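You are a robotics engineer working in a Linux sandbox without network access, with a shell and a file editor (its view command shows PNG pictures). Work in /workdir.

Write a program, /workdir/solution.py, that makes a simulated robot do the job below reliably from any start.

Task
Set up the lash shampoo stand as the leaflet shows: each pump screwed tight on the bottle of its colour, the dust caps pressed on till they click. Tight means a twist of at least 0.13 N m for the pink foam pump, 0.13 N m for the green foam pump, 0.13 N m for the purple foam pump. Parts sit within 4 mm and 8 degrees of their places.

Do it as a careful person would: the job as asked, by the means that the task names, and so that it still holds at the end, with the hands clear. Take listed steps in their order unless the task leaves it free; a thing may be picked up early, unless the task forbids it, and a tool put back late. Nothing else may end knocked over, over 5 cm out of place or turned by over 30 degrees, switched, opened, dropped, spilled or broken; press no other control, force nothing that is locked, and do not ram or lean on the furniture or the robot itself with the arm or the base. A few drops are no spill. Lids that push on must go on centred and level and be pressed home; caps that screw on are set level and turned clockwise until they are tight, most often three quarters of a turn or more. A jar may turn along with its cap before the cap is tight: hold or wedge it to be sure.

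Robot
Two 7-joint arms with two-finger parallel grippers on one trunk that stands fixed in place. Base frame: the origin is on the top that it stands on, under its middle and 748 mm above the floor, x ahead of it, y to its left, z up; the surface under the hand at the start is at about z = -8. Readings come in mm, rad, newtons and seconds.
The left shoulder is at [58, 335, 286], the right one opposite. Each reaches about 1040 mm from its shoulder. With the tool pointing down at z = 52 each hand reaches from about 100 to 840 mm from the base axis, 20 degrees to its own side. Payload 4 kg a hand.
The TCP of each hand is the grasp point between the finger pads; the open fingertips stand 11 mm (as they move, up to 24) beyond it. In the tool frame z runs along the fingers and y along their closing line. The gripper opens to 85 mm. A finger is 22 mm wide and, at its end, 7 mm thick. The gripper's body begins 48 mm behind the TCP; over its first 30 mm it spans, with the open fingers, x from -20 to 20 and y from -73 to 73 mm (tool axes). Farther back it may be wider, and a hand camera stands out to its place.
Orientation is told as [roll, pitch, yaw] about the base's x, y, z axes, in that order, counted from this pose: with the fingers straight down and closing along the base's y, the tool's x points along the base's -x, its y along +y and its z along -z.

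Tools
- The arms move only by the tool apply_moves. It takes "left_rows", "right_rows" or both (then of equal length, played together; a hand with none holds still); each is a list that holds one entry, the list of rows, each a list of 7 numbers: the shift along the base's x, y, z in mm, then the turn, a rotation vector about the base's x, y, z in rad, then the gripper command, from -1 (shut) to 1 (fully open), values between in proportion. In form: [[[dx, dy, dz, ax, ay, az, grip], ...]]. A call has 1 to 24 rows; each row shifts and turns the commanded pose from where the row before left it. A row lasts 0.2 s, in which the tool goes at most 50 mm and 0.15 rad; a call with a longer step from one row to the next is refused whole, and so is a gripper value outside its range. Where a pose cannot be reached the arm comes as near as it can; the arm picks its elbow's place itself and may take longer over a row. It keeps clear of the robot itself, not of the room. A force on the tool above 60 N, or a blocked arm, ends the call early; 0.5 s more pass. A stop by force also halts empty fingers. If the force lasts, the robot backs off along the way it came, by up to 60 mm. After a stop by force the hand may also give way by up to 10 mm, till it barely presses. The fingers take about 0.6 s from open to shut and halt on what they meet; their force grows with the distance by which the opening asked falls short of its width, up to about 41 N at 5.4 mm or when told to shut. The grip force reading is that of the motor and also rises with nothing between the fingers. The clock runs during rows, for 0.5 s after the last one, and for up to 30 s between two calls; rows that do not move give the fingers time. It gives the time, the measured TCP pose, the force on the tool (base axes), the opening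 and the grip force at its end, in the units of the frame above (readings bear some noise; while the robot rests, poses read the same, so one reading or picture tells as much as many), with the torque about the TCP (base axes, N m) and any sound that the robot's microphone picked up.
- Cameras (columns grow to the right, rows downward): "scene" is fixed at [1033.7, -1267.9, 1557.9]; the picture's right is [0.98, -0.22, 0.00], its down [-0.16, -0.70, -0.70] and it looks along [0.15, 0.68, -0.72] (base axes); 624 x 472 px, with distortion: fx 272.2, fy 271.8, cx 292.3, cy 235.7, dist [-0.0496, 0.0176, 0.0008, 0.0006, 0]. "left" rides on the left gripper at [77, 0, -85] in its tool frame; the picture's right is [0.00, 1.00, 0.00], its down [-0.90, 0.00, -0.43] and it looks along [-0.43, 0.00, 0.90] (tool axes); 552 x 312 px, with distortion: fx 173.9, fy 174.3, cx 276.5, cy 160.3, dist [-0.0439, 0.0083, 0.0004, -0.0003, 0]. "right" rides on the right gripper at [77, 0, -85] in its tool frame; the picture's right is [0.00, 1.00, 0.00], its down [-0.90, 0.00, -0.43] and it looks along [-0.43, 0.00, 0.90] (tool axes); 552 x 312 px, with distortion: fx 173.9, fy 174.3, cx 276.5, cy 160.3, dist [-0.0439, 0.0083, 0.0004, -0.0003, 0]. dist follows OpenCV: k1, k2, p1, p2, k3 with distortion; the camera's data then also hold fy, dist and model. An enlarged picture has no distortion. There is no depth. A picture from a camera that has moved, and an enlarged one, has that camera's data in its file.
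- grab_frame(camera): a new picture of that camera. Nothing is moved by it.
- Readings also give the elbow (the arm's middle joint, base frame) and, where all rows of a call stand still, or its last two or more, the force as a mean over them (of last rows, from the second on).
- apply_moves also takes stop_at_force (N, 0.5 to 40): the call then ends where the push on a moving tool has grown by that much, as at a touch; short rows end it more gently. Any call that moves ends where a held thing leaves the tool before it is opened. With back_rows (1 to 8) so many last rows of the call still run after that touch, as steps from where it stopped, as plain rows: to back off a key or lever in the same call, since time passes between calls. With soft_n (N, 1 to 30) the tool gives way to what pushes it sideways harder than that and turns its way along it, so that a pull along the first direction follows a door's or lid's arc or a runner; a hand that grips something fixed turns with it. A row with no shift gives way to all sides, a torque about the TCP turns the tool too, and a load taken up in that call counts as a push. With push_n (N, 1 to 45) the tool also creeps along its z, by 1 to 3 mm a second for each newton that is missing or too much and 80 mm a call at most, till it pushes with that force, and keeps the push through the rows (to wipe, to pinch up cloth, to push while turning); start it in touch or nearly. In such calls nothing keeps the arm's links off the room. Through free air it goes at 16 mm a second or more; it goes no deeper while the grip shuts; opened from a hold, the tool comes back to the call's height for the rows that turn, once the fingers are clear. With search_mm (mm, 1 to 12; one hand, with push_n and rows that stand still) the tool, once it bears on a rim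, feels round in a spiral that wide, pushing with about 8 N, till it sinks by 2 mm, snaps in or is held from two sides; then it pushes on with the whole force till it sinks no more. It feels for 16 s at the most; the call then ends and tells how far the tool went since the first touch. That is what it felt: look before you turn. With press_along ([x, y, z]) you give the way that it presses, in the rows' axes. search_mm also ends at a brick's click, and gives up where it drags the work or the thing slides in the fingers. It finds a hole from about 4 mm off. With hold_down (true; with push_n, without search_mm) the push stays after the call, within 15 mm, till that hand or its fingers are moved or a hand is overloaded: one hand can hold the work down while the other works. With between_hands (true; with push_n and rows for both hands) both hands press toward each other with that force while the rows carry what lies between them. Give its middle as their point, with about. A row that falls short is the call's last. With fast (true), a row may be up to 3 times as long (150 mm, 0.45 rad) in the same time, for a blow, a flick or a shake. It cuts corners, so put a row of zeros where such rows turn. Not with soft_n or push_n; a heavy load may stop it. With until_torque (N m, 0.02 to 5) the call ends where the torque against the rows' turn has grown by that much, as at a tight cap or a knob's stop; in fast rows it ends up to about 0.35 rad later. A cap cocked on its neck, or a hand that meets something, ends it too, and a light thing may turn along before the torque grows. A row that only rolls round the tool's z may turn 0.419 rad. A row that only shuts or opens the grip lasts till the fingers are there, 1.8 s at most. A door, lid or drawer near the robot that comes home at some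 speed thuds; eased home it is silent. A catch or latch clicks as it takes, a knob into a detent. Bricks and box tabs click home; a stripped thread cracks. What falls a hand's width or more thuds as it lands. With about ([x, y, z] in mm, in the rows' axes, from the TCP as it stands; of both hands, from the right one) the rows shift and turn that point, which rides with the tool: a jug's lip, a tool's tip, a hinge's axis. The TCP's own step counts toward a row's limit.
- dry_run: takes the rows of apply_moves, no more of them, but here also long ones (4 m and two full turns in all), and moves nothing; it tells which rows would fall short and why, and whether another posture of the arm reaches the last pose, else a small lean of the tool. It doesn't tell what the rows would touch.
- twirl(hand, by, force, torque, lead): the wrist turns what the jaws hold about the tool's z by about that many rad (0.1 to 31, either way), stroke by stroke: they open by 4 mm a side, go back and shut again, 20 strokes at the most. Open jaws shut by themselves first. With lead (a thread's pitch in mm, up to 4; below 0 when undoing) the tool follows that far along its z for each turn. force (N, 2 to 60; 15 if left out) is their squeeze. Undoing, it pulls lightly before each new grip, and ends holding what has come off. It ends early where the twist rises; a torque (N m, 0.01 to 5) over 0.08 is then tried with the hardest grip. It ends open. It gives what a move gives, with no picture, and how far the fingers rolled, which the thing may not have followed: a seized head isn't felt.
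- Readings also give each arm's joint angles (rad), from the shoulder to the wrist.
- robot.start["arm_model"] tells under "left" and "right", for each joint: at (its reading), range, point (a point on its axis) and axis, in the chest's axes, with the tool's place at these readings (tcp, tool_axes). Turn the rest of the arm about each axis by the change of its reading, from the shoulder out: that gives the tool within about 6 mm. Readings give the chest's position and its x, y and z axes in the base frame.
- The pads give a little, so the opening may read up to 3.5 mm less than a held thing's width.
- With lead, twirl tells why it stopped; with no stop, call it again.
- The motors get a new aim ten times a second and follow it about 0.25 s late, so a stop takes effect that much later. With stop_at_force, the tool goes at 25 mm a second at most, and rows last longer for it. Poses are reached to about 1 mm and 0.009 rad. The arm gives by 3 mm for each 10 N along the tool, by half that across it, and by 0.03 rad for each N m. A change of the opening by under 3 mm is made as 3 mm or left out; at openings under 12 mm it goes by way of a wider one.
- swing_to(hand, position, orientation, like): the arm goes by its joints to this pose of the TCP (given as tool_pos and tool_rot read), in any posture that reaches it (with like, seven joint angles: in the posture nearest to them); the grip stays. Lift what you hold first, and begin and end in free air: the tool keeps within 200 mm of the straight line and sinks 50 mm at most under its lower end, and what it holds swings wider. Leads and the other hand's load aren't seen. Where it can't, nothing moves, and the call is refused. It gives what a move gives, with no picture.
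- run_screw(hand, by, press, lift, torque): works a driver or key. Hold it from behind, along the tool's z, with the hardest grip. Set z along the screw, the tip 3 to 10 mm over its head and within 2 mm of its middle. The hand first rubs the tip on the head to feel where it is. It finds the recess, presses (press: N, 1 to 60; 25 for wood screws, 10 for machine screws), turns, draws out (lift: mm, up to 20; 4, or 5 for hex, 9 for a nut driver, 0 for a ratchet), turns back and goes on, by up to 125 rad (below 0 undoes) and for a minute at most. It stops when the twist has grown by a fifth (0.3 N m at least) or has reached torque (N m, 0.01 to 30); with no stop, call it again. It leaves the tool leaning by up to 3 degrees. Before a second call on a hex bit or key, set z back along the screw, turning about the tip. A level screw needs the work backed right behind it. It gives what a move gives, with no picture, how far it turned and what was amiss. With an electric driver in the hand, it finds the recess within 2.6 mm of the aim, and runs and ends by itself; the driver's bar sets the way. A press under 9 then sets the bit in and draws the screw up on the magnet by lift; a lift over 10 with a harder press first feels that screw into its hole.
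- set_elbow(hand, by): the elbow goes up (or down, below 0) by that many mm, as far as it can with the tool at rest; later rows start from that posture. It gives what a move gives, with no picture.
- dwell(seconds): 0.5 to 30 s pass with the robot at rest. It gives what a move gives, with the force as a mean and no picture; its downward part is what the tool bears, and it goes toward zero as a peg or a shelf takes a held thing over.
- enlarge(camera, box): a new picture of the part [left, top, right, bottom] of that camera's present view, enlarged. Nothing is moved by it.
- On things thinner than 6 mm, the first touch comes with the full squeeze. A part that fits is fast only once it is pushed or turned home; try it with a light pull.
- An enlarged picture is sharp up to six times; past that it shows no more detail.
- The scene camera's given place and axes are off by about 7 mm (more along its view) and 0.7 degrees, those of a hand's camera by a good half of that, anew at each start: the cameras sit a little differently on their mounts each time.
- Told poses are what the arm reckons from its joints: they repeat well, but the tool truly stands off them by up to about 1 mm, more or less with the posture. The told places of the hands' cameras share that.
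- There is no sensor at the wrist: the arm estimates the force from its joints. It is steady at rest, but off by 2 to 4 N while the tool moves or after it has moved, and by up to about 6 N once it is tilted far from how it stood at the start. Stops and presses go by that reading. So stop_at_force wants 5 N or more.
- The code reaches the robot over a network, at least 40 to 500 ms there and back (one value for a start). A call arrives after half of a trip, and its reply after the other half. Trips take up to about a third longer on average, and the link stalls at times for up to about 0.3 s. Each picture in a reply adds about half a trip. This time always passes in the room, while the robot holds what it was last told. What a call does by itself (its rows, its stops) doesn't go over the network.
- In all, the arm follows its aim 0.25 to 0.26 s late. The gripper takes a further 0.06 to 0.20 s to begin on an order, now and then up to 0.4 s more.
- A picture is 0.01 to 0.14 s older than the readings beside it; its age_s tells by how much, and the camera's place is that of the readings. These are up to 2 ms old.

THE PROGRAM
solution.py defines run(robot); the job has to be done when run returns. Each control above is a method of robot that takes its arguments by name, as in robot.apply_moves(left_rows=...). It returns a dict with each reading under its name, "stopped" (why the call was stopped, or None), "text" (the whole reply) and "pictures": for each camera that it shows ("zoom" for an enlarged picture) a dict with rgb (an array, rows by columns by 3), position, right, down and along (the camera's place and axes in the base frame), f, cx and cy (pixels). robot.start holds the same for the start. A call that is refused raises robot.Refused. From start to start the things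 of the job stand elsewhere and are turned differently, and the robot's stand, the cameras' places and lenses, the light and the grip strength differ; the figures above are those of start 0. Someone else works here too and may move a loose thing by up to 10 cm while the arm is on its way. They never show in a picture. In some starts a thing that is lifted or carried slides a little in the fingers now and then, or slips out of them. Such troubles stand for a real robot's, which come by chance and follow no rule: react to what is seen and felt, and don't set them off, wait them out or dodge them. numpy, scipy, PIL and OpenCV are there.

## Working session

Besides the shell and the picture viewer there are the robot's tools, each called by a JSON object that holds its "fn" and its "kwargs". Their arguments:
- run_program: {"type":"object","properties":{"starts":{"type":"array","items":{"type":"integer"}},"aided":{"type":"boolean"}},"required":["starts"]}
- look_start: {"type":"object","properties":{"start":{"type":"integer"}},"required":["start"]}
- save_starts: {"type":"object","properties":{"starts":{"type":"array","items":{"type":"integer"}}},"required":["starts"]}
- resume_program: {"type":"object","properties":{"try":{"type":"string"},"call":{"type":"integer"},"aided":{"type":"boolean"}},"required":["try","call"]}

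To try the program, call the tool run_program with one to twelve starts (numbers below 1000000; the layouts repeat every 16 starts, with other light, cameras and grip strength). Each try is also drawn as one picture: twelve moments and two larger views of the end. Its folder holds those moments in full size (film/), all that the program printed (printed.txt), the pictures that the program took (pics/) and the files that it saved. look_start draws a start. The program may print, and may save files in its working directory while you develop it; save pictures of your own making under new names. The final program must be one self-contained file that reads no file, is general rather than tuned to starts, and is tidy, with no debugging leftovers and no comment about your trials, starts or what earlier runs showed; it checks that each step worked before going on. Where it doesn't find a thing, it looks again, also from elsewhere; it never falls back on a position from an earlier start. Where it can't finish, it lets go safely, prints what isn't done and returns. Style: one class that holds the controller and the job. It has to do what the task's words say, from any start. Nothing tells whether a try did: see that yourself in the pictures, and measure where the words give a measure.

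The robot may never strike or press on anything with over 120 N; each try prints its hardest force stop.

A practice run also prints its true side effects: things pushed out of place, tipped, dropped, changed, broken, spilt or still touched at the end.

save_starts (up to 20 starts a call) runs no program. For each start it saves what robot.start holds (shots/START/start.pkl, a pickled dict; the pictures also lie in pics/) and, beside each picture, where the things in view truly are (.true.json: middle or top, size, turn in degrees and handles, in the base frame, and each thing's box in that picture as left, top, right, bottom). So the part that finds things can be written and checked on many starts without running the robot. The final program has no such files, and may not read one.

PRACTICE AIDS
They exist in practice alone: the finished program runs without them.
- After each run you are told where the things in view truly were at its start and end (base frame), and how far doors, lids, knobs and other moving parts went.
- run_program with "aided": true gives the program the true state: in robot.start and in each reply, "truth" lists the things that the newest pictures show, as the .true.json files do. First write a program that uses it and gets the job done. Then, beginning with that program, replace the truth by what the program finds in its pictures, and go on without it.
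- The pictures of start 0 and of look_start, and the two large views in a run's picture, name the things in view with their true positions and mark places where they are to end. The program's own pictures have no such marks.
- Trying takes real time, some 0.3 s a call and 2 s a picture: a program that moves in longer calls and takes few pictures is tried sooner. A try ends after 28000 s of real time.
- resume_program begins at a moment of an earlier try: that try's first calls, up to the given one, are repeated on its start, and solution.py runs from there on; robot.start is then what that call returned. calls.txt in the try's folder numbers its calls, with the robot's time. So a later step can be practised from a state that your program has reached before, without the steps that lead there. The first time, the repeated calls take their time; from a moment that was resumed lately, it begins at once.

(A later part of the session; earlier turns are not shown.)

```bash
cd /workdir; for s in 80 82 86; do echo "#### $s"; grep -E "Setback|FORCED|== |left the tool|thud|nudge|set_down" runs/035_start$s/log.txt | cut -c1-170; done
```

```text
#### 80
[0 0s cpu0] == get_bearings
[135 153s cpu35] == install green bottle
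[172 222s cpu40] == install pink bottle
[194 256s cpu42]  FORCED DROP pink bottle [ 365.4 -166.   167.4] [-0.  0.  1.]
[195 258s cpu42]     ! ['heard: thud'] [365.7, -166.1, 177.9] [1.5, 0.2, -1.2]
Setback: the pink bottle slipped out of the fingers.
[197 261s cpu42] == install pink bottle
[250 346s cpu46] == install purple bottle
[275 391s cpu48]  FORCED DROP purple bottle [ 257.2 -175.5  239.7] [0. 0. 1.]
[276 393s cpu48]     ! ['heard: thud'] [257.5, -175.6, 250.1] [0.4, -0.6, 1.5]
Setback: the purple bottle slipped out of the fingers.
[278 396s cpu48] == install purple bottle
[330 480s cpu53] == install green pump
[351 511s cpu55]  FORCED DROP green pump [516.2 158.9 175.4] [-0.8  0.5  0.4]
[352 513s cpu55]     ! ['heard: thud'] [501.5, 156.2, 191.9] [0.4, 0.2, 0.2]
Setback: the green pump slipped out of the fingers.
[354 516s cpu55] == install green pump
[380 576s cpu75] set_down left
[548 818s cpu82] == install purple pump
[577 865s cpu86]  FORCED DROP purple pump [ 499.8 -108.8  180.8] [ 0. -0.  1.]
Setback: the purple pump slipped out of the fingers.
[580 870s cpu86] == install purple pump
Setback: the purple pump is nowhere to be seen.
[739 1082s cpu120] == install purple pump
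Setback: the purple pump is nowhere to be seen.
[890 1279s cpu159] == install purple pump
Setback: the purple pump is nowhere to be seen.
[1044 1486s cpu196] == install purple pump
Setback: the purple pump is nowhere to be seen.
[1195 1687s cpu233] == install purple pump
Setback: the purple pump is nowhere to be seen.
[1344 1881s cpu271] == install pink pump
[1366 1912s cpu273] set_down left
[1367 1917s cpu275]  FORCED DROP pink pump [690.6 195.7  97.2] [ 0.2 -1.   0. ]
Setback: the pink pump slipped out of the fingers.
[1370 1922s cpu275] == install pink pump
[1543 2184s cpu283] == install purple pump
Setback: the purple pump is nowhere to be seen.
[1697 2390s cpu318] == install purple pump
Setback: the purple pump is nowhere to be seen.
[1846 2581s cpu357] == install purple pump
Setback: the purple pump is nowhere to be seen.
[1999 2784s cpu395] == clear_hand left
[1999 2784s cpu395] == clear_hand right
#### 82
[0 0s cpu0] == get_bearings
[136 205s cpu38] == install pink bottle
[160 278s cpu40]  FORCED DROP pink bottle [ 345.3 -246.   118.2] [-0. -0.  1.]
Setback: the pink bottle slipped out of the fingers.
[163 283s cpu41] == install pink bottle
[216 383s cpu46] == install purple bottle
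[233 417s cpu47]    ! ['stopped in row 4 (right hand): the held thing left the tool'] [428.9, -294.3, 112.1] [-1.3, 1.3, 2.1]
Setback: the purple bottle slipped out of the fingers.
[234 419s cpu47] == install purple bottle
[276 495s cpu52] == install green bottle
[299 541s cpu54]  FORCED DROP green bottle [ 237.  -320.4  180.6] [0. 0. 1.]
[300 543s cpu54]     ! ['heard: thud'] [237.6, -319.1, 191.7] [0.4, -0.1, 0.0]
Setback: the green bottle slipped out of the fingers.
[302 546s cpu54] == install green bottle
[363 687s cpu63] set_down left
[428 853s cpu71] set_down left
[491 1001s cpu79] set_down left
[547 1128s cpu87] set_down left
[606 1277s cpu95] set_down left
[664 1415s cpu104] set_down left
Setback: the green bottle does not sit in its place.
[674 1432s cpu106] == install green bottle
[720 1540s cpu113] set_down left
Setback: the left arm found no way out to its side.
[739 1577s cpu116] == install green bottle
Setback: the left arm found no way out to its side.
[743 1580s cpu117] == install green bottle
Setback: the left arm found no way out to its side.
[747 1583s cpu117] == install green bottle
Setback: the left arm found no way out to its side.
[751 1586s cpu118] == install green bottle
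Setback: the left arm found no way out to its side.
[755 1588s cpu119] == install green bottle
Setback: the left arm found no way out to its side.
[759 1592s cpu120] == install green bottle
Setback: the left arm found no way out to its side.
[763 1595s cpu121] == clear_hand left
Setback: the left arm found no way out to its side.
[767 1597s cpu121] == clear_hand left
Setback: the left arm found no way out to its side.
[771 1600s cpu121] == clear_hand right
#### 86
[0 0s cpu0] == get_bearings
[135 202s cpu36] == install green bottle
[157 268s cpu37]  FORCED DROP green bottle [ 424.5 -212.6  117.5] [-0.  0.  1.]
Setback: the green bottle slipped out of the fingers.
[160 274s cpu38] == install green bottle
[204 348s cpu45] == install purple bottle
[227 400s cpu47]  FORCED DROP purple bottle [ 177.9 -171.   145.9] [-0. -0.  1.]
[228 402s cpu47]     ! ['heard: thud'] [177.9, -171.2, 157.4] [0.0, -0.7, -0.9]
Setback: the purple bottle slipped out of the fingers.
[230 405s cpu47] == install purple bottle
[284 514s cpu52] == install pink bottle
[310 567s cpu54]  FORCED DROP pink bottle [ 316.8 -268.6  180. ] [0. 0. 1.]
[311 570s cpu54]     ! ['heard: thud'] [316.7, -269.0, 191.8] [-0.9, 0.2, -0.3]
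Setback: the pink bottle slipped out of the fingers.
[313 573s cpu54] == install pink bottle
[364 669s cpu60] == install pink pump
[382 696s cpu63] set_down left
[419 766s cpu67]  FORCED DROP pink pump [394.8  65.7 210.4] [-0.  0.  1.]
Setback: the pink pump slipped out of the fingers.
[422 772s cpu67] == install pink pump
Setback: the pink pump is nowhere to be seen.
[582 1040s cpu115] == install pink pump
Setback: the pink pump is nowhere to be seen.
[743 1314s cpu162] == install pink pump
Setback: the pink pump is nowhere to be seen.
[901 1579s cpu204] == install pink pump
Setback: the pink pump is nowhere to be seen.
[1058 1840s cpu248] == install pink pump
Setback: the pink pump is nowhere to be seen.
[1216 2102s cpu295] == install pink pump
Setback: the pink pump is nowhere to be seen.
[1375 2357s cpu336] == install green pump
[1380 2374s cpu341] nudge green pump
[1404 2434s cpu346] set_down left
[1440 2506s cpu350]  FORCED DROP green pump [449.1   5.9 197.9] [-0. -0.  1.]
[1441 2509s cpu350]     ! ['heard: thud'] [459.7, -3.0, 215.6] [2.1, 1.4, 1.8]
Setback: the green pump slipped out of the fingers.
[1443 2512s cpu350] == install green pump
Setback: the green pump is nowhere to be seen.
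[1610 2788s cpu381] == install green pump
[1849 3143s cpu409] == install purple pump
[1870 3181s cpu411] set_down right
[1905 3246s cpu414]  FORCED DROP purple pump [539.3 -22.3 196.1] [0.5 0.6 0.6]
[1906 3249s cpu414]     ! ['heard: thud'] [544.2, -19.3, 217.7] [-1.5, 0.1, 1.1]
Setback: the purple pump slipped out of the fingers.
[1908 3253s cpu414] == install purple pump
[2057 3518s cpu425] == install pink pump
Setback: the pink pump is nowhere to be seen.
[2216 3785s cpu469] == install pink pump
Setback: the pink pump is nowhere to be seen.
[2376 4052s cpu510] == clear_hand left
[2379 4060s cpu510] == clear_hand right
```

```bash
cd /workdir && for s in 84 88 90 92; do echo "#### $s"; grep -E "Setback|FORCED|== |left the tool|nudge|set_down|force on the tool|blocked|stand moved ([1-9][0-9]|[4-9])" runs/035_start$s/log.txt | cut -c1-150; done
```

```text
#### 84
[0 0s cpu0] == get_bearings
[135 240s cpu35] == install pink bottle
[169 321s cpu39] == install purple bottle
[189 358s cpu40]  FORCED DROP purple bottle [ 531.8 -298.7  115.6] [-0.  0.  1.]
Setback: the purple bottle slipped out of the fingers.
[192 364s cpu41] == install purple bottle
[236 444s cpu46] == install green bottle
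[271 507s cpu50] == install pink pump
[295 556s cpu51]  FORCED DROP pink pump [558.7 315.3 200.9] [ 0.9 -0.1  0.5]
Setback: the pink pump slipped out of the fingers.
[298 562s cpu52] == install pink pump
[463 866s cpu63] == install green pump
[651 1192s cpu68] == install purple pump
[673 1234s cpu70] set_down left
[674 1240s cpu72]  FORCED DROP purple pump [424.1 294.1 104.4] [-1.   0.1 -0.3]
Setback: the purple pump slipped out of the fingers.
[677 1246s cpu72] == install purple pump
[969 1791s cpu114] == install cap
[987 1824s cpu115]  FORCED DROP cap [554.4 154.2 166.4] [-0.  0.  1.]
Setback: the cap slipped out of the fingers.
[990 1830s cpu115] == install cap
[1014 1888s cpu127]     ! ['stopped in row 2 (left hand): the held thing left the tool'] [550.1, 151.5, 210.1] [1.0, -1.1, 0.7]
[1014 1888s cpu128] == install cap
[1033 1922s cpu129]  FORCED DROP cap [584.2 161.9 196.9] [0. 0. 1.]
Setback: the cap slipped out of the fingers.
[1036 1928s cpu130] == install cap
[1073 2000s cpu145]  stand moved 32.8 score 0.02 err [ 0.4  0.1 -0.9] tilt 0/0 yaw -116.0
[1084 2022s cpu149]  stand moved 33.2 score 0.05 err [ 0.3  0.5 -0.9] tilt 0/0 yaw -127.0
[1095 2045s cpu152]  stand moved 31.9 score 0.05 err [ 0.1  0.3 -0.9] tilt 0/0 yaw -136.0
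[1106 2068s cpu155]  stand moved 41.4 score 0.04 err [ 0.4  0.5 -0.9] tilt 0/0 yaw -149.0
Setback: the cap seems to be upside down.
[1155 2140s cpu157] == install cap
[1155 2140s cpu157] set_down left
Setback: found no place to set the cap down.
[1156 2144s cpu157] == install cap
[1156 2144s cpu157] set_down left
Setback: found no place to set the cap down.
[1156 2144s cpu158] == install cap
[1156 2144s cpu158] set_down left
Setback: found no place to set the cap down.
[1156 2144s cpu159] == install cap
[1156 2144s cpu159] set_down left
Setback: found no place to set the cap down.
[1156 2144s cpu160] == install cap
[1156 2144s cpu160] set_down left
Setback: found no place to set the cap down.
[1156 2144s cpu161] == install cap
[1156 2144s cpu161] set_down left
Setback: found no place to set the cap down.
[1156 2144s cpu162] == install cap
[1156 2144s cpu162] set_down left
Setback: found no place to set the cap down.
[1156 2144s cpu162] == clear_hand left
[1156 2144s cpu162] set_down left
Setback: found no place to set the cap down.
[1156 2144s cpu163] == clear_hand left
[1156 2144s cpu163] set_down left
Setback: found no place to set the cap down.
[1156 2144s cpu163] == clear_hand right
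#### 88
[0 0s cpu0] == get_bearings
[134 178s cpu33] == install pink bottle
[162 254s cpu35]  FORCED DROP pink bottle [ 305.9 -201.6  112.8] [ 0. -0.  1.]
Setback: the pink bottle slipped out of the fingers.
[165 259s cpu36] == install pink bottle
[216 347s cpu41] == install purple bottle
[240 393s cpu43]  FORCED DROP purple bottle [ 345.3 -162.2  119.6] [0. 0. 1.]
Setback: the purple bottle slipped out of the fingers.
[243 398s cpu43] == install purple bottle
[304 518s cpu48] == install green bottle
[350 602s cpu52] == install pink pump
[372 642s cpu54] set_down left
[373 647s cpu56]  FORCED DROP pink pump [622.5 220.5 121.6] [ 1.   0.1 -0.1]
Setback: the pink pump slipped out of the fingers.
[376 652s cpu56] == install pink pump
[405 701s cpu62] set_down left
[555 946s cpu72] == install green pump
[593 1018s cpu76]  FORCED DROP green pump [749.6 274.2 112.9] [-0.2  1.  -0. ]
Setback: the green pump slipped out of the fingers.
[596 1024s cpu76] == install green pump
[627 1073s cpu79] set_down left
[791 1329s cpu87] == install purple pump
[809 1354s cpu89] set_down left
[841 1410s cpu93]  FORCED DROP purple pump [682.9 104.2 121.6] [-0.1 -1.   0. ]
Setback: the purple pump slipped out of the fingers.
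[844 1415s cpu93] == install purple pump
[1026 1688s cpu102] == install cap
Setback: the cap is no longer where it was.
[1035 1704s cpu104] == install cap
[1096 1802s cpu113] == install cap
[1114 1829s cpu114]  FORCED DROP cap [624.2  24.  113.8] [0. 0. 1.]
Setback: the cap slipped out of the fingers.
[1117 1834s cpu115] == install cap
[1184 1931s cpu121] == install cap
[1226 2004s cpu136]  FORCED DROP cap [430.3  29.8 192.7] [ 0.3 -0.2  0.9]
Setback: the cap slipped out of the fingers.
[1229 2009s cpu136] == install cap
[1245 2047s cpu149] nudge cap
Setback: found no way to grip the cap.
[1246 2053s cpu151] == install cap
[1252 2062s cpu152] nudge cap
Setback: found no way to grip the cap.
[1253 2066s cpu154] == install cap
[1261 2076s cpu155] nudge cap
Setback: found no way to grip the cap.
[1262 2081s cpu157] == install cap
[1270 2090s cpu158] nudge cap
Setback: found no way to grip the cap.
[1271 2095s cpu159] == install cap
[1279 2105s cpu161] nudge cap
Setback: found no way to grip the cap.
[1280 2109s cpu162] == install cap
[1288 2119s cpu163] nudge cap
Setback: found no way to grip the cap.
[1289 2124s cpu165] == install cap
[1297 2134s cpu167] nudge cap
Setback: found no way to grip the cap.
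[1298 2139s cpu169] == clear_hand left
[1301 2147s cpu169] == clear_hand right
#### 90
[0 0s cpu0] == get_bearings
[136 215s cpu30] == install purple bottle
[172 294s cpu34] == install green bottle
[194 340s cpu36]  FORCED DROP green bottle [ 342.1 -182.9  117.7] [-0.  0.  1.]
Setback: the green bottle slipped out of the fingers.
[197 346s cpu37] == install green bottle
[252 460s cpu42] == install pink bottle
[290 525s cpu46] == install green pump
[312 569s cpu48] set_down left
[344 633s cpu52]  FORCED DROP green pump [644.6 107.8 221.3] [ 0.1 -1.   0.1]
Setback: the green pump slipped out of the fingers.
[347 640s cpu52] == install green pump
[362 672s cpu55] nudge green pump
[397 768s cpu61] nudge green pump
[432 842s cpu66] set_down right
[575 1102s cpu74] == install pink pump
[598 1144s cpu76] set_down left
[601 1154s cpu78]  FORCED DROP pink pump [679.3  47.1 134.3] [-0. -1.  0.]
Setback: the pink pump slipped out of the fingers.
[604 1160s cpu78] == install pink pump
[635 1244s cpu100] set_down right
[802 1552s cpu111] == install purple pump
[822 1587s cpu112] set_down left
[858 1651s cpu117] set_down right
[891 1712s cpu122] set_down left
[892 1717s cpu123]  FORCED DROP purple pump [678.1  43.7 111.3] [ 0.4  0.9 -0.3]
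Setback: the purple pump slipped out of the fingers.
[895 1723s cpu123] == install purple pump
[1027 1986s cpu134] == install cap
[1045 2017s cpu135]  FORCED DROP cap [645.5 -36.2 174.1] [ 0. -0.  1.]
Setback: the cap slipped out of the fingers.
[1048 2023s cpu136] == install cap
[1094 2130s cpu150]  stand moved 60.4 score 0.04 err [ 1.9 -4.1 -0.7] tilt 0/0 yaw 33.0
[1105 2152s cpu153]  stand moved 18.3 score 0.09 err [ 0.4  0.5 -0.7] tilt 0/0 yaw 29.0
[1116 2174s cpu156]  stand moved 61.2 score 0.04 err [ 0.2 -0.1 -0.7] tilt 0/0 yaw 48.0
Setback: the cap seems to be upside down.
[1169 2246s cpu158] == install cap
[1169 2246s cpu158] set_down left
Setback: found no place to set the cap down.
[1170 2249s cpu160] == install cap
[1170 2249s cpu160] set_down left
Setback: found no place to set the cap down.
[1170 2249s cpu161] == install cap
[1170 2249s cpu161] set_down left
Setback: found no place to set the cap down.
[1170 2249s cpu162] == install cap
[1170 2249s cpu162] set_down left
Setback: found no place to set the cap down.
[1170 2249s cpu163] == install cap
[1170 2249s cpu163] set_down left
Setback: found no place to set the cap down.
[1170 2249s cpu164] == install cap
[1170 2249s cpu164] set_down left
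Setback: found no place to set the cap down.
[1170 2249s cpu165] == install cap
[1170 2249s cpu165] set_down left
Setback: found no place to set the cap down.
[1170 2249s cpu165] == clear_hand left
[1170 2249s cpu165] set_down left
Setback: found no place to set the cap down.
[1170 2249s cpu166] == clear_hand left
[1170 2249s cpu166] set_down left
Setback: found no place to set the cap down.
[1170 2249s cpu166] == clear_hand right
#### 92
[0 0s cpu0] == get_bearings
[137 222s cpu35] == install pink bottle
[162 296s cpu37]  FORCED DROP pink bottle [ 348.  -197.2  119.7] [-0.  0.  1.]
Setback: the pink bottle slipped out of the fingers.
[165 302s cpu38] == install pink bottle
[216 399s cpu43] == install purple bottle
[235 434s cpu45]  FORCED DROP purple bottle [ 367.5 -334.   157.2] [-0. -0.  1.]
Setback: the purple bottle slipped out of the fingers.
[238 439s cpu45] == install purple bottle
[285 517s cpu49] == install green bottle
[306 559s cpu51]  FORCED DROP green bottle [ 287.5 -367.4  175. ] [ 0. -0.  1.]
Setback: the green bottle slipped out of the fingers.
[309 564s cpu51] == install green bottle
[361 668s cpu55] == install green pump
[383 707s cpu57]  FORCED DROP green pump [853.2 289.9 221.9] [-1.   0.1 -0. ]
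Setback: the green pump slipped out of the fingers.
[386 712s cpu57] == install green pump
[435 807s cpu61]     ! ['stopped in row 9 (left hand): the force on the tool passed its limit at 60 N (the readings are from after the stop)'] [506.6,
[436 808s cpu61]     ! ['stopped in row 2 (left hand): the arm was blocked (forearm on something outside)'] [505.5, -16.1, 197.1] [1.5, 0.4, -10.2]
[437 809s cpu61]     ! ['stopped in row 1 (left hand): the arm was blocked (forearm on something outside)'] [510.0, -17.4, 212.7] [0.4, -0.3, 6.9]
[438 811s cpu61]     ! ['stopped in row 3 (left hand): the arm was blocked (forearm on something outside)'] [511.3, -17.8, 213.1] [1.2, -1.6, 5.0]
[439 813s cpu61]     ! ['stopped in row 3 (left hand): the arm was blocked (forearm on something outside)'] [513.8, -18.0, 214.8] [0.7, -1.4, 0.5]
[440 814s cpu61]     ! ['stopped in row 3 (left hand): the arm was blocked (forearm on something outside)'] [517.2, -17.6, 217.6] [1.5, 0.2, 2.2]
[441 816s cpu61]     ! ['stopped in row 3 (left hand): the arm was blocked (forearm on something outside)'] [519.0, -17.0, 221.8] [2.5, -0.2, 3.0]
[453 841s cpu62]     ! ['stopped in row 11 (left hand): the arm was blocked (forearm on something outside)'] [509.2, -20.7, 245.2] [4.3, -4.4, 24.4]
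[454 845s cpu62]     ! ['heard: thud', 'stopped in row 1 (left hand): the arm was blocked (forearm on something outside)'] [511.6, -4.0, 364.6] [2.5, 
[455 847s cpu62]     ! ['stopped in row 6 (left hand): the arm was blocked (forearm on something outside)'] [507.6, -15.2, 304.5] [1.4, -1.0, 2.6]
[456 850s cpu62]     ! ['stopped in row 3 (left hand): the arm was blocked (forearm on something outside)'] [508.4, -14.2, 305.6] [1.6, -0.7, 2.2]
[457 851s cpu62]     ! ['stopped in row 3 (left hand): the arm was blocked (forearm on something outside)'] [508.5, -14.4, 305.1] [1.8, 0.0, 1.6]
[462 861s cpu62]     ! ['stopped in row 12 (left hand): the arm was blocked (forearm on something outside)'] [503.7, -21.3, 237.4] [0.9, -0.4, 0.5]
[463 862s cpu62]     ! ['stopped in row 3 (left hand): the arm was blocked (forearm on something outside)'] [504.3, -20.9, 239.7] [1.1, 0.4, 0.6]
[464 864s cpu62]     ! ['stopped in row 3 (left hand): the arm was blocked (forearm on something outside)'] [505.0, -20.8, 242.4] [2.8, 0.8, 1.1]
[465 866s cpu62]     ! ['stopped in row 3 (left hand): the arm was blocked (forearm on something outside)'] [506.3, -20.3, 243.8] [3.9, -0.9, -1.3]
[468 870s cpu62]     ! ['stopped in row 4 (left hand): the arm was blocked (forearm on something outside)'] [501.9, -22.0, 245.2] [4.7, 1.4, 4.4]
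[469 872s cpu62]     ! ['stopped in row 3 (left hand): the arm was blocked (forearm on something outside)'] [501.3, -22.0, 244.5] [1.8, 0.1, 1.9]
[474 879s cpu62]     ! ['stopped in row 4 (left hand): the arm was blocked (forearm on something outside)'] [500.6, -23.1, 239.2] [-0.6, -1.0, 2.3]
[475 880s cpu62]     ! ['stopped in row 3 (left hand): the arm was blocked (forearm on something outside)'] [503.2, -21.7, 240.2] [2.9, 0.5, 0.0]
[476 882s cpu62]     ! ['stopped in row 3 (left hand): the arm was blocked (forearm on something outside)'] [504.5, -21.3, 243.7] [1.3, -1.0, 2.9]
[477 884s cpu62]     ! ['stopped in row 3 (left hand): the arm was blocked (forearm on something outside)'] [505.2, -20.9, 246.6] [1.5, -1.2, 3.3]
[482 890s cpu62]     ! ['stopped in row 5 (left hand): the arm was blocked (forearm on something outside)'] [499.5, -26.2, 238.0] [0.6, -2.0, 2.2]
[483 892s cpu62]     ! ['stopped in row 3 (left hand): the arm was blocked (forearm on something outside)'] [499.4, -26.6, 241.5] [0.8, -1.6, 1.5]
[484 893s cpu62]     ! ['stopped in row 3 (left hand): the arm was blocked (forearm on something outside)'] [499.4, -26.5, 244.1] [0.3, -0.7, 2.1]
[485 895s cpu62]     ! ['stopped in row 3 (left hand): the arm was blocked (forearm on something outside)'] [499.6, -26.9, 246.7] [1.3, -1.1, 2.3]
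[500 924s cpu63]     ! ['stopped in row 5 (left hand): the arm was blocked (forearm on something outside)'] [503.6, -24.2, 239.3] [2.2, -2.1, 0.7]
[501 926s cpu63]     ! ['stopped in row 3 (left hand): the arm was blocked (forearm on something outside)'] [504.1, -24.3, 241.8] [1.5, -2.3, 1.7]
[502 927s cpu63]     ! ['stopped in row 3 (left hand): the arm was blocked (forearm on something outside)'] [504.5, -24.0, 244.1] [3.2, -0.6, 1.3]
[503 929s cpu63]     ! ['stopped in row 3 (left hand): the arm was blocked (forearm on something outside)'] [504.6, -24.0, 246.4] [1.6, 0.7, 2.2]
[508 935s cpu63]     ! ['stopped in row 4 (left hand): the arm was blocked (forearm on something outside)'] [505.7, -24.1, 241.0] [0.9, -0.4, 2.0]
[509 937s cpu63]     ! ['stopped in row 3 (left hand): the arm was blocked (forearm on something outside)'] [505.9, -24.2, 243.3] [1.7, -0.2, 1.4]
[510 938s cpu63]     ! ['stopped in row 3 (left hand): the arm was blocked (forearm on something outside)'] [505.7, -24.1, 246.7] [0.2, -0.4, 2.2]
[511 940s cpu63]     ! ['stopped in row 3 (left hand): the arm was blocked (forearm on something outside)'] [507.7, -23.6, 248.4] [0.5, 0.2, 2.8]
[516 947s cpu63]     ! ['stopped in row 5 (left hand): the arm was blocked (forearm on something outside)'] [505.9, -21.8, 236.4] [2.3, -0.8, 2.7]
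[517 948s cpu63]     ! ['stopped in row 3 (left hand): the arm was blocked (forearm on something outside)'] [506.9, -21.5, 239.4] [3.3, -1.3, 5.0]
[518 950s cpu63]     ! ['stopped in row 3 (left hand): the arm was blocked (forearm on something outside)'] [507.1, -21.4, 241.9] [1.9, -0.8, 1.3]
[519 951s cpu63]     ! ['stopped in row 3 (left hand): the arm was blocked (forearm on something outside)'] [507.5, -21.1, 244.4] [2.2, -0.7, 3.2]
[524 958s cpu63]     ! ['stopped in row 4 (left hand): the arm was blocked (forearm on something outside)'] [504.1, -19.8, 234.1] [4.9, -0.5, 0.1]
[525 959s cpu63]     ! ['stopped in row 2 (left hand): the force on the tool passed its limit at 82 N (the readings are from after the stop)'] [505.6,
[526 960s cpu63]     ! ['stopped in row 3 (left hand): the arm was blocked (forearm on something outside)'] [508.0, -19.0, 237.0] [3.8, -1.0, -5.5]
[531 967s cpu63]     ! ['stopped in row 3 (left hand): the arm was blocked (forearm on something outside)'] [501.5, -18.8, 240.6] [0.4, -0.9, 0.6]
[532 968s cpu63]     ! ['stopped in row 3 (left hand): the arm was blocked (forearm on something outside)'] [501.3, -19.3, 243.3] [-0.5, -1.0, 2.0]
[533 970s cpu63]     ! ['stopped in row 3 (left hand): the arm was blocked (forearm on something outside)'] [502.6, -19.2, 246.5] [1.3, -0.8, 2.3]
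[534 972s cpu63]     ! ['stopped in row 3 (left hand): the arm was blocked (forearm on something outside)'] [502.4, -19.3, 249.0] [1.0, -1.7, 3.1]
[549 1000s cpu64]     ! ['stopped in row 4 (left hand): the arm was blocked (forearm on something outside)'] [499.9, -19.8, 243.6] [1.8, -0.7, 3.1]
[550 1002s cpu64]     ! ['stopped in row 3 (left hand): the arm was blocked (forearm on something outside)'] [499.9, -20.0, 246.1] [1.4, 0.7, 0.0]
[551 1004s cpu64]     ! ['stopped in row 3 (left hand): the arm was blocked (forearm on something outside)'] [499.9, -19.8, 248.6] [0.3, -0.6, 1.3]
[552 1005s cpu64]     ! ['stopped in row 3 (left hand): the arm was blocked (forearm on something outside)'] [499.7, -19.9, 251.2] [0.1, -0.3, 2.0]
[557 1012s cpu64]     ! ['stopped in row 5 (left hand): the arm was blocked (forearm on something outside)'] [499.4, -21.0, 242.2] [2.9, 0.0, -0.2]
[558 1013s cpu64]     ! ['stopped in row 3 (left hand): the arm was blocked (forearm on something outside)'] [499.9, -21.1, 244.4] [1.1, -1.4, 1.8]
[559 1015s cpu64]     ! ['stopped in row 3 (left hand): the arm was blocked (forearm on something outside)'] [500.6, -21.0, 247.2] [1.9, -1.9, 2.8]
[560 1016s cpu64]     ! ['stopped in row 3 (left hand): the arm was blocked (forearm on something outside)'] [502.1, -20.4, 249.3] [0.6, -0.3, 1.1]
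[565 1023s cpu64]     ! ['stopped in row 5 (left hand): the arm was blocked (forearm on something outside)'] [498.6, -22.8, 238.1] [3.1, 0.9, 0.7]
[566 1025s cpu64]     ! ['stopped in row 3 (left hand): the arm was blocked (forearm on something outside)'] [500.3, -22.2, 239.2] [1.9, 1.1, 2.9]
[567 1027s cpu64]     ! ['stopped in row 3 (left hand): the arm was blocked (forearm on something outside)'] [503.7, -20.6, 239.2] [1.0, 4.0, -19.5]
[568 1029s cpu64]     ! ['stopped in row 3 (left hand): the arm was blocked (forearm on something outside)'] [507.6, -18.9, 244.9] [3.7, 0.8, -6.6]
[569 1030s cpu64]     ! ['heard: thud', 'stopped in row 1 (left hand): the arm was blocked (forearm on something outside)'] [512.6, -17.9, 269.5] [1.7
[570 1031s cpu64]     ! ['stopped in row 1 (left hand): the arm was blocked (forearm on something outside)'] [512.8, -17.8, 269.9] [3.2, -1.3, -0.7]
[573 1035s cpu64]     ! ['stopped in row 4 (left hand): the arm was blocked (forearm on something outside)'] [499.8, -24.0, 242.1] [2.4, -0.5, 0.5]
[574 1037s cpu64]     ! ['stopped in row 3 (left hand): the arm was blocked (forearm on something outside)'] [499.8, -24.2, 244.9] [2.7, -0.6, 1.5]
[575 1039s cpu64]     ! ['stopped in row 3 (left hand): the arm was blocked (forearm on something outside)'] [500.0, -24.5, 246.7] [2.0, -0.7, 2.2]
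[576 1040s cpu64]     ! ['stopped in row 3 (left hand): the arm was blocked (forearm on something outside)'] [501.8, -22.9, 237.2] [6.7, 3.8, -25.5]
[581 1047s cpu64]     ! ['stopped in row 4 (left hand): the arm was blocked (forearm on something outside)'] [498.9, -27.0, 238.9] [0.8, -1.0, 2.4]
[582 1048s cpu64]     ! ['stopped in row 3 (left hand): the arm was blocked (forearm on something outside)'] [500.2, -27.0, 241.3] [2.6, -2.6, 3.9]
[583 1050s cpu64]     ! ['stopped in row 3 (left hand): the arm was blocked (forearm on something outside)'] [501.0, -26.5, 244.7] [2.3, -2.0, 3.9]
[584 1052s cpu64]     ! ['stopped in row 3 (left hand): the arm was blocked (forearm on something outside)'] [501.0, -26.8, 247.5] [3.2, -1.5, 2.0]
[599 1080s cpu65]     ! ['stopped in row 5 (left hand): the arm was blocked (forearm on something outside)'] [501.6, -27.9, 238.8] [2.6, 0.3, 3.2]
[600 1082s cpu65]     ! ['stopped in row 3 (left hand): the arm was blocked (forearm on something outside)'] [501.8, -27.8, 241.2] [1.2, -0.1, 2.2]
[601 1084s cpu65]     ! ['stopped in row 3 (left hand): the arm was blocked (forearm on something outside)'] [502.0, -28.1, 244.1] [2.5, -0.1, 2.3]
[602 1085s cpu65]     ! ['stopped in row 3 (left hand): the arm was blocked (forearm on something outside)'] [501.6, -28.1, 245.9] [3.2, -0.2, 1.8]
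[607 1091s cpu65]     ! ['stopped in row 3 (left hand): the arm was blocked (forearm on something outside)'] [502.7, -27.2, 238.1] [1.8, -1.3, 2.3]
[608 1093s cpu65]     ! ['stopped in row 3 (left hand): the arm was blocked (forearm on something outside)'] [503.9, -26.8, 240.2] [1.1, -2.4, 2.5]
[609 1095s cpu65]     ! ['stopped in row 3 (left hand): the arm was blocked (forearm on something outside)'] [504.5, -26.5, 243.4] [2.9, -1.5, 1.4]
[610 1096s cpu65]     ! ['stopped in row 3 (left hand): the arm was blocked (forearm on something outside)'] [504.9, -26.4, 246.1] [3.2, -0.8, 0.9]
[615 1103s cpu65]     ! ['stopped in row 5 (left hand): the arm was blocked (forearm on something outside)'] [506.1, -25.5, 254.8] [-7.0, -3.4, -17.4]
[616 1105s cpu65]     ! ['stopped in row 3 (left hand): the arm was blocked (forearm on something outside)'] [506.7, -27.9, 251.5] [0.7, -1.4, 0.9]
Setback: the green pump did not go in.
[618 1108s cpu66] == install green pump
[620 1115s cpu66] set_down left
[771 1394s cpu75] == install purple pump
[795 1441s cpu76]  FORCED DROP purple pump [491.1  28.3 196.9] [0. 0. 1.]
Setback: the purple pump slipped out of the fingers.
[798 1447s cpu77] == install purple pump
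Setback: the purple pump is nowhere to be seen.
[951 1702s cpu103] == install purple pump
Setback: the purple pump is nowhere to be seen.
[1101 1942s cpu131] == install purple pump
Setback: the purple pump is nowhere to be seen.
[1256 2195s cpu160] == install purple pump
[1494 2599s cpu191] == install pink pump
[1515 2635s cpu192]  FORCED DROP pink pump [637.1 142.3 171.8] [ 0.6 -0.4  0.7]
Setback: the pink pump slipped out of the fingers.
[1518 2640s cpu192] == install pink pump
[1554 2717s cpu198] set_down left
[1737 3048s cpu211] == install cap
[1787 3131s cpu214] == install cap
[1836 3211s cpu216] == install cap
[1859 3256s cpu216]  FORCED DROP cap [587.7  31.8 150.2] [0. 0. 1.]
Setback: the cap slipped out of the fingers.
[1862 3262s cpu216] == install cap
[1906 3351s cpu231]  stand moved 78.0 score 0.04 err [-0.2  0.7  0.2] tilt 0/0 yaw 107.0
[1918 3377s cpu234]  stand moved 66.0 score 0.03 err [0.4 0.5 0.2] tilt 0/0 yaw 115.0
[1930 3401s cpu237]  stand moved 68.5 score 0.02 err [0.1 0.8 0.2] tilt 0/0 yaw 104.0
[1941 3425s cpu241]  stand moved 13.3 score 0.05 err [-1.4  4.4  0.2] tilt 0/0 yaw 100.0
[1949 3438s cpu241]  stand moved 8.2 score 0.30 err [-0.4  0.1  0.2] tilt 0/0 yaw 97.0
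Setback: the cap or the stand has shifted.
[1950 3442s cpu241] == install cap
[1960 3462s cpu242]  stand moved 7.4 score 0.40 err [-0.1  0.6  0.2] tilt 0/0 yaw 98.0
[1964 3466s cpu243] set_down right
[1969 3476s cpu245]     ! ['heard: pop', 'stopped in row 3 (right hand): the force on the tool passed its limit at 63 N (the readings are from after t
[2008 3550s cpu251] set_down right
[2073 3680s cpu255] == install brush
[2099 3736s cpu256]  FORCED DROP brush [ 275.1 -188.1  222.6] [0. 0. 1.]
Setback: the brush slipped out of the fingers.
[2102 3742s cpu257] == install brush
[2156 3847s cpu262] == install brush
[2182 3902s cpu263]  FORCED DROP brush [ 220.7 -247.2  143.5] [-0. -0.  1.]
Setback: the brush slipped out of the fingers.
[2185 3908s cpu263] == install brush
[2205 3975s cpu285] nudge brush
[2247 4087s cpu290] set_down left
[2284 4166s cpu295] set_down left
Setback: the fingers did not close on the brush.
[2312 4209s cpu300]     ! ['stopped in row 3 (left hand): the held thing left the tool'] [284.9, -118.5, 63.0] [2.0, -4.9, -0.3]
[2312 4209s cpu300] == install brush
[2334 4249s cpu303] set_down left
Setback: the brush is no longer where it was.
[2353 4302s cpu308] == install brush
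Setback: the brush did not go in.
[2502 4494s cpu314] == install brush
Setback: the brush did not go in.
[2628 4644s cpu316] == install brush
[2628 4644s cpu316] set_down left
Setback: the brush or the stand has shifted.
[2675 4717s cpu322] == install brush
[2743 4800s cpu324] == clear_hand left
[2746 4810s cpu324] == clear_hand right
```

```bash
cd /workdir && grep -B3 -E "left the tool" runs/03[0-5]*/log.txt | grep -E "left the tool|grasp|hold|carry" | cut -c1-200
```

```text
runs/034_start67/log.txt:[941 1518s cpu64]     ! ['stopped in row 4 (left hand): the held thing left the tool'] [458.1, -4.8, 155.5] [-1.1, -0.5, 1.3]
runs/034_start67/log.txt:[990 1590s cpu65]     ! ['stopped in row 2 (left hand): the held thing left the tool'] [436.9, -69.2, 204.0] [-0.8, -0.1, 0.4]
runs/034_start68/log.txt-[895 1426s cpu69] hold slid 1.2 scores 0.11 0.17 w 34.8 err [ 0.2 -0.4  0.7] tilt 1/0 yaw 59.0
runs/034_start68/log.txt-[895 1426s cpu69] carry left
runs/034_start68/log.txt:[896 1428s cpu69]     ! ['stopped (left hand): the held thing left the tool'] [653.4, 331.1, 121.1] [2.3, 1.0, 4.0]
runs/034_start68/log.txt:[954 1517s cpu73]     ! ['stopped in row 2 (left hand): the held thing left the tool'] [484.6, 38.1, 205.4] [0.5, 0.7, -0.9]
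runs/034_start71/log.txt-[225 329s cpu40] hold slid 0.8 scores 0.29 0.31 w 39.6 err [ 1.3  0.1 -0.9] tilt 0/1 yaw 38.0
runs/034_start71/log.txt-[225 329s cpu40] carry left
runs/034_start71/log.txt:[226 332s cpu40]     ! ['stopped (left hand): the held thing left the tool'] [677.4, 280.2, 111.8] [-0.3, 5.1, 1.3]
runs/034_start71/log.txt-[962 1580s cpu93] grasp left st21 sl24 side1 d10 c5.3 [ 0.5 -0.6 45. ]
runs/034_start71/log.txt:[973 1599s cpu94]    ! ['stopped in row 4 (left hand): the held thing left the tool'] [522.6, 692.4, 77.6] [-1.5, -0.4, 0.6]
runs/034_start73/log.txt:[564 799s cpu48]     ! ['stopped in row 1 (left hand): the held thing left the tool'] [539.7, -37.6, 130.5] [-2.4, -0.2, 1.5]
runs/034_start73/log.txt:[608 840s cpu48]     ! ['stopped in row 1 (left hand): the held thing left the tool'] [539.3, -37.4, 130.3] [-1.6, -2.2, 1.1]
runs/035_start81/log.txt-[820 1269s cpu129] grasp right st38 sl102 side-1 d16 c5.8 [-12.5  21.7  85. ]
runs/035_start81/log.txt:[838 1300s cpu130]    ! ['stopped in row 1 (right hand): the held thing left the tool'] [519.1, 121.3, 54.0] [-0.9, -0.9, -0.7]
runs/035_start82/log.txt-[224 402s cpu47] grasp right st62 sl0 side1 d6 c0.8 [ 0.  0. 45.]
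runs/035_start82/log.txt:[233 417s cpu47]    ! ['stopped in row 4 (right hand): the held thing left the tool'] [428.9, -294.3, 112.1] [-1.3, 1.3, 2.1]
runs/035_start84/log.txt:[1014 1888s cpu127]     ! ['stopped in row 2 (left hand): the held thing left the tool'] [550.1, 151.5, 210.1] [1.0, -1.1, 0.7]
runs/035_start92/log.txt:[2312 4209s cpu300]     ! ['stopped in row 3 (left hand): the held thing left the tool'] [284.9, -118.5, 63.0] [2.0, -4.9, -0.3]
```

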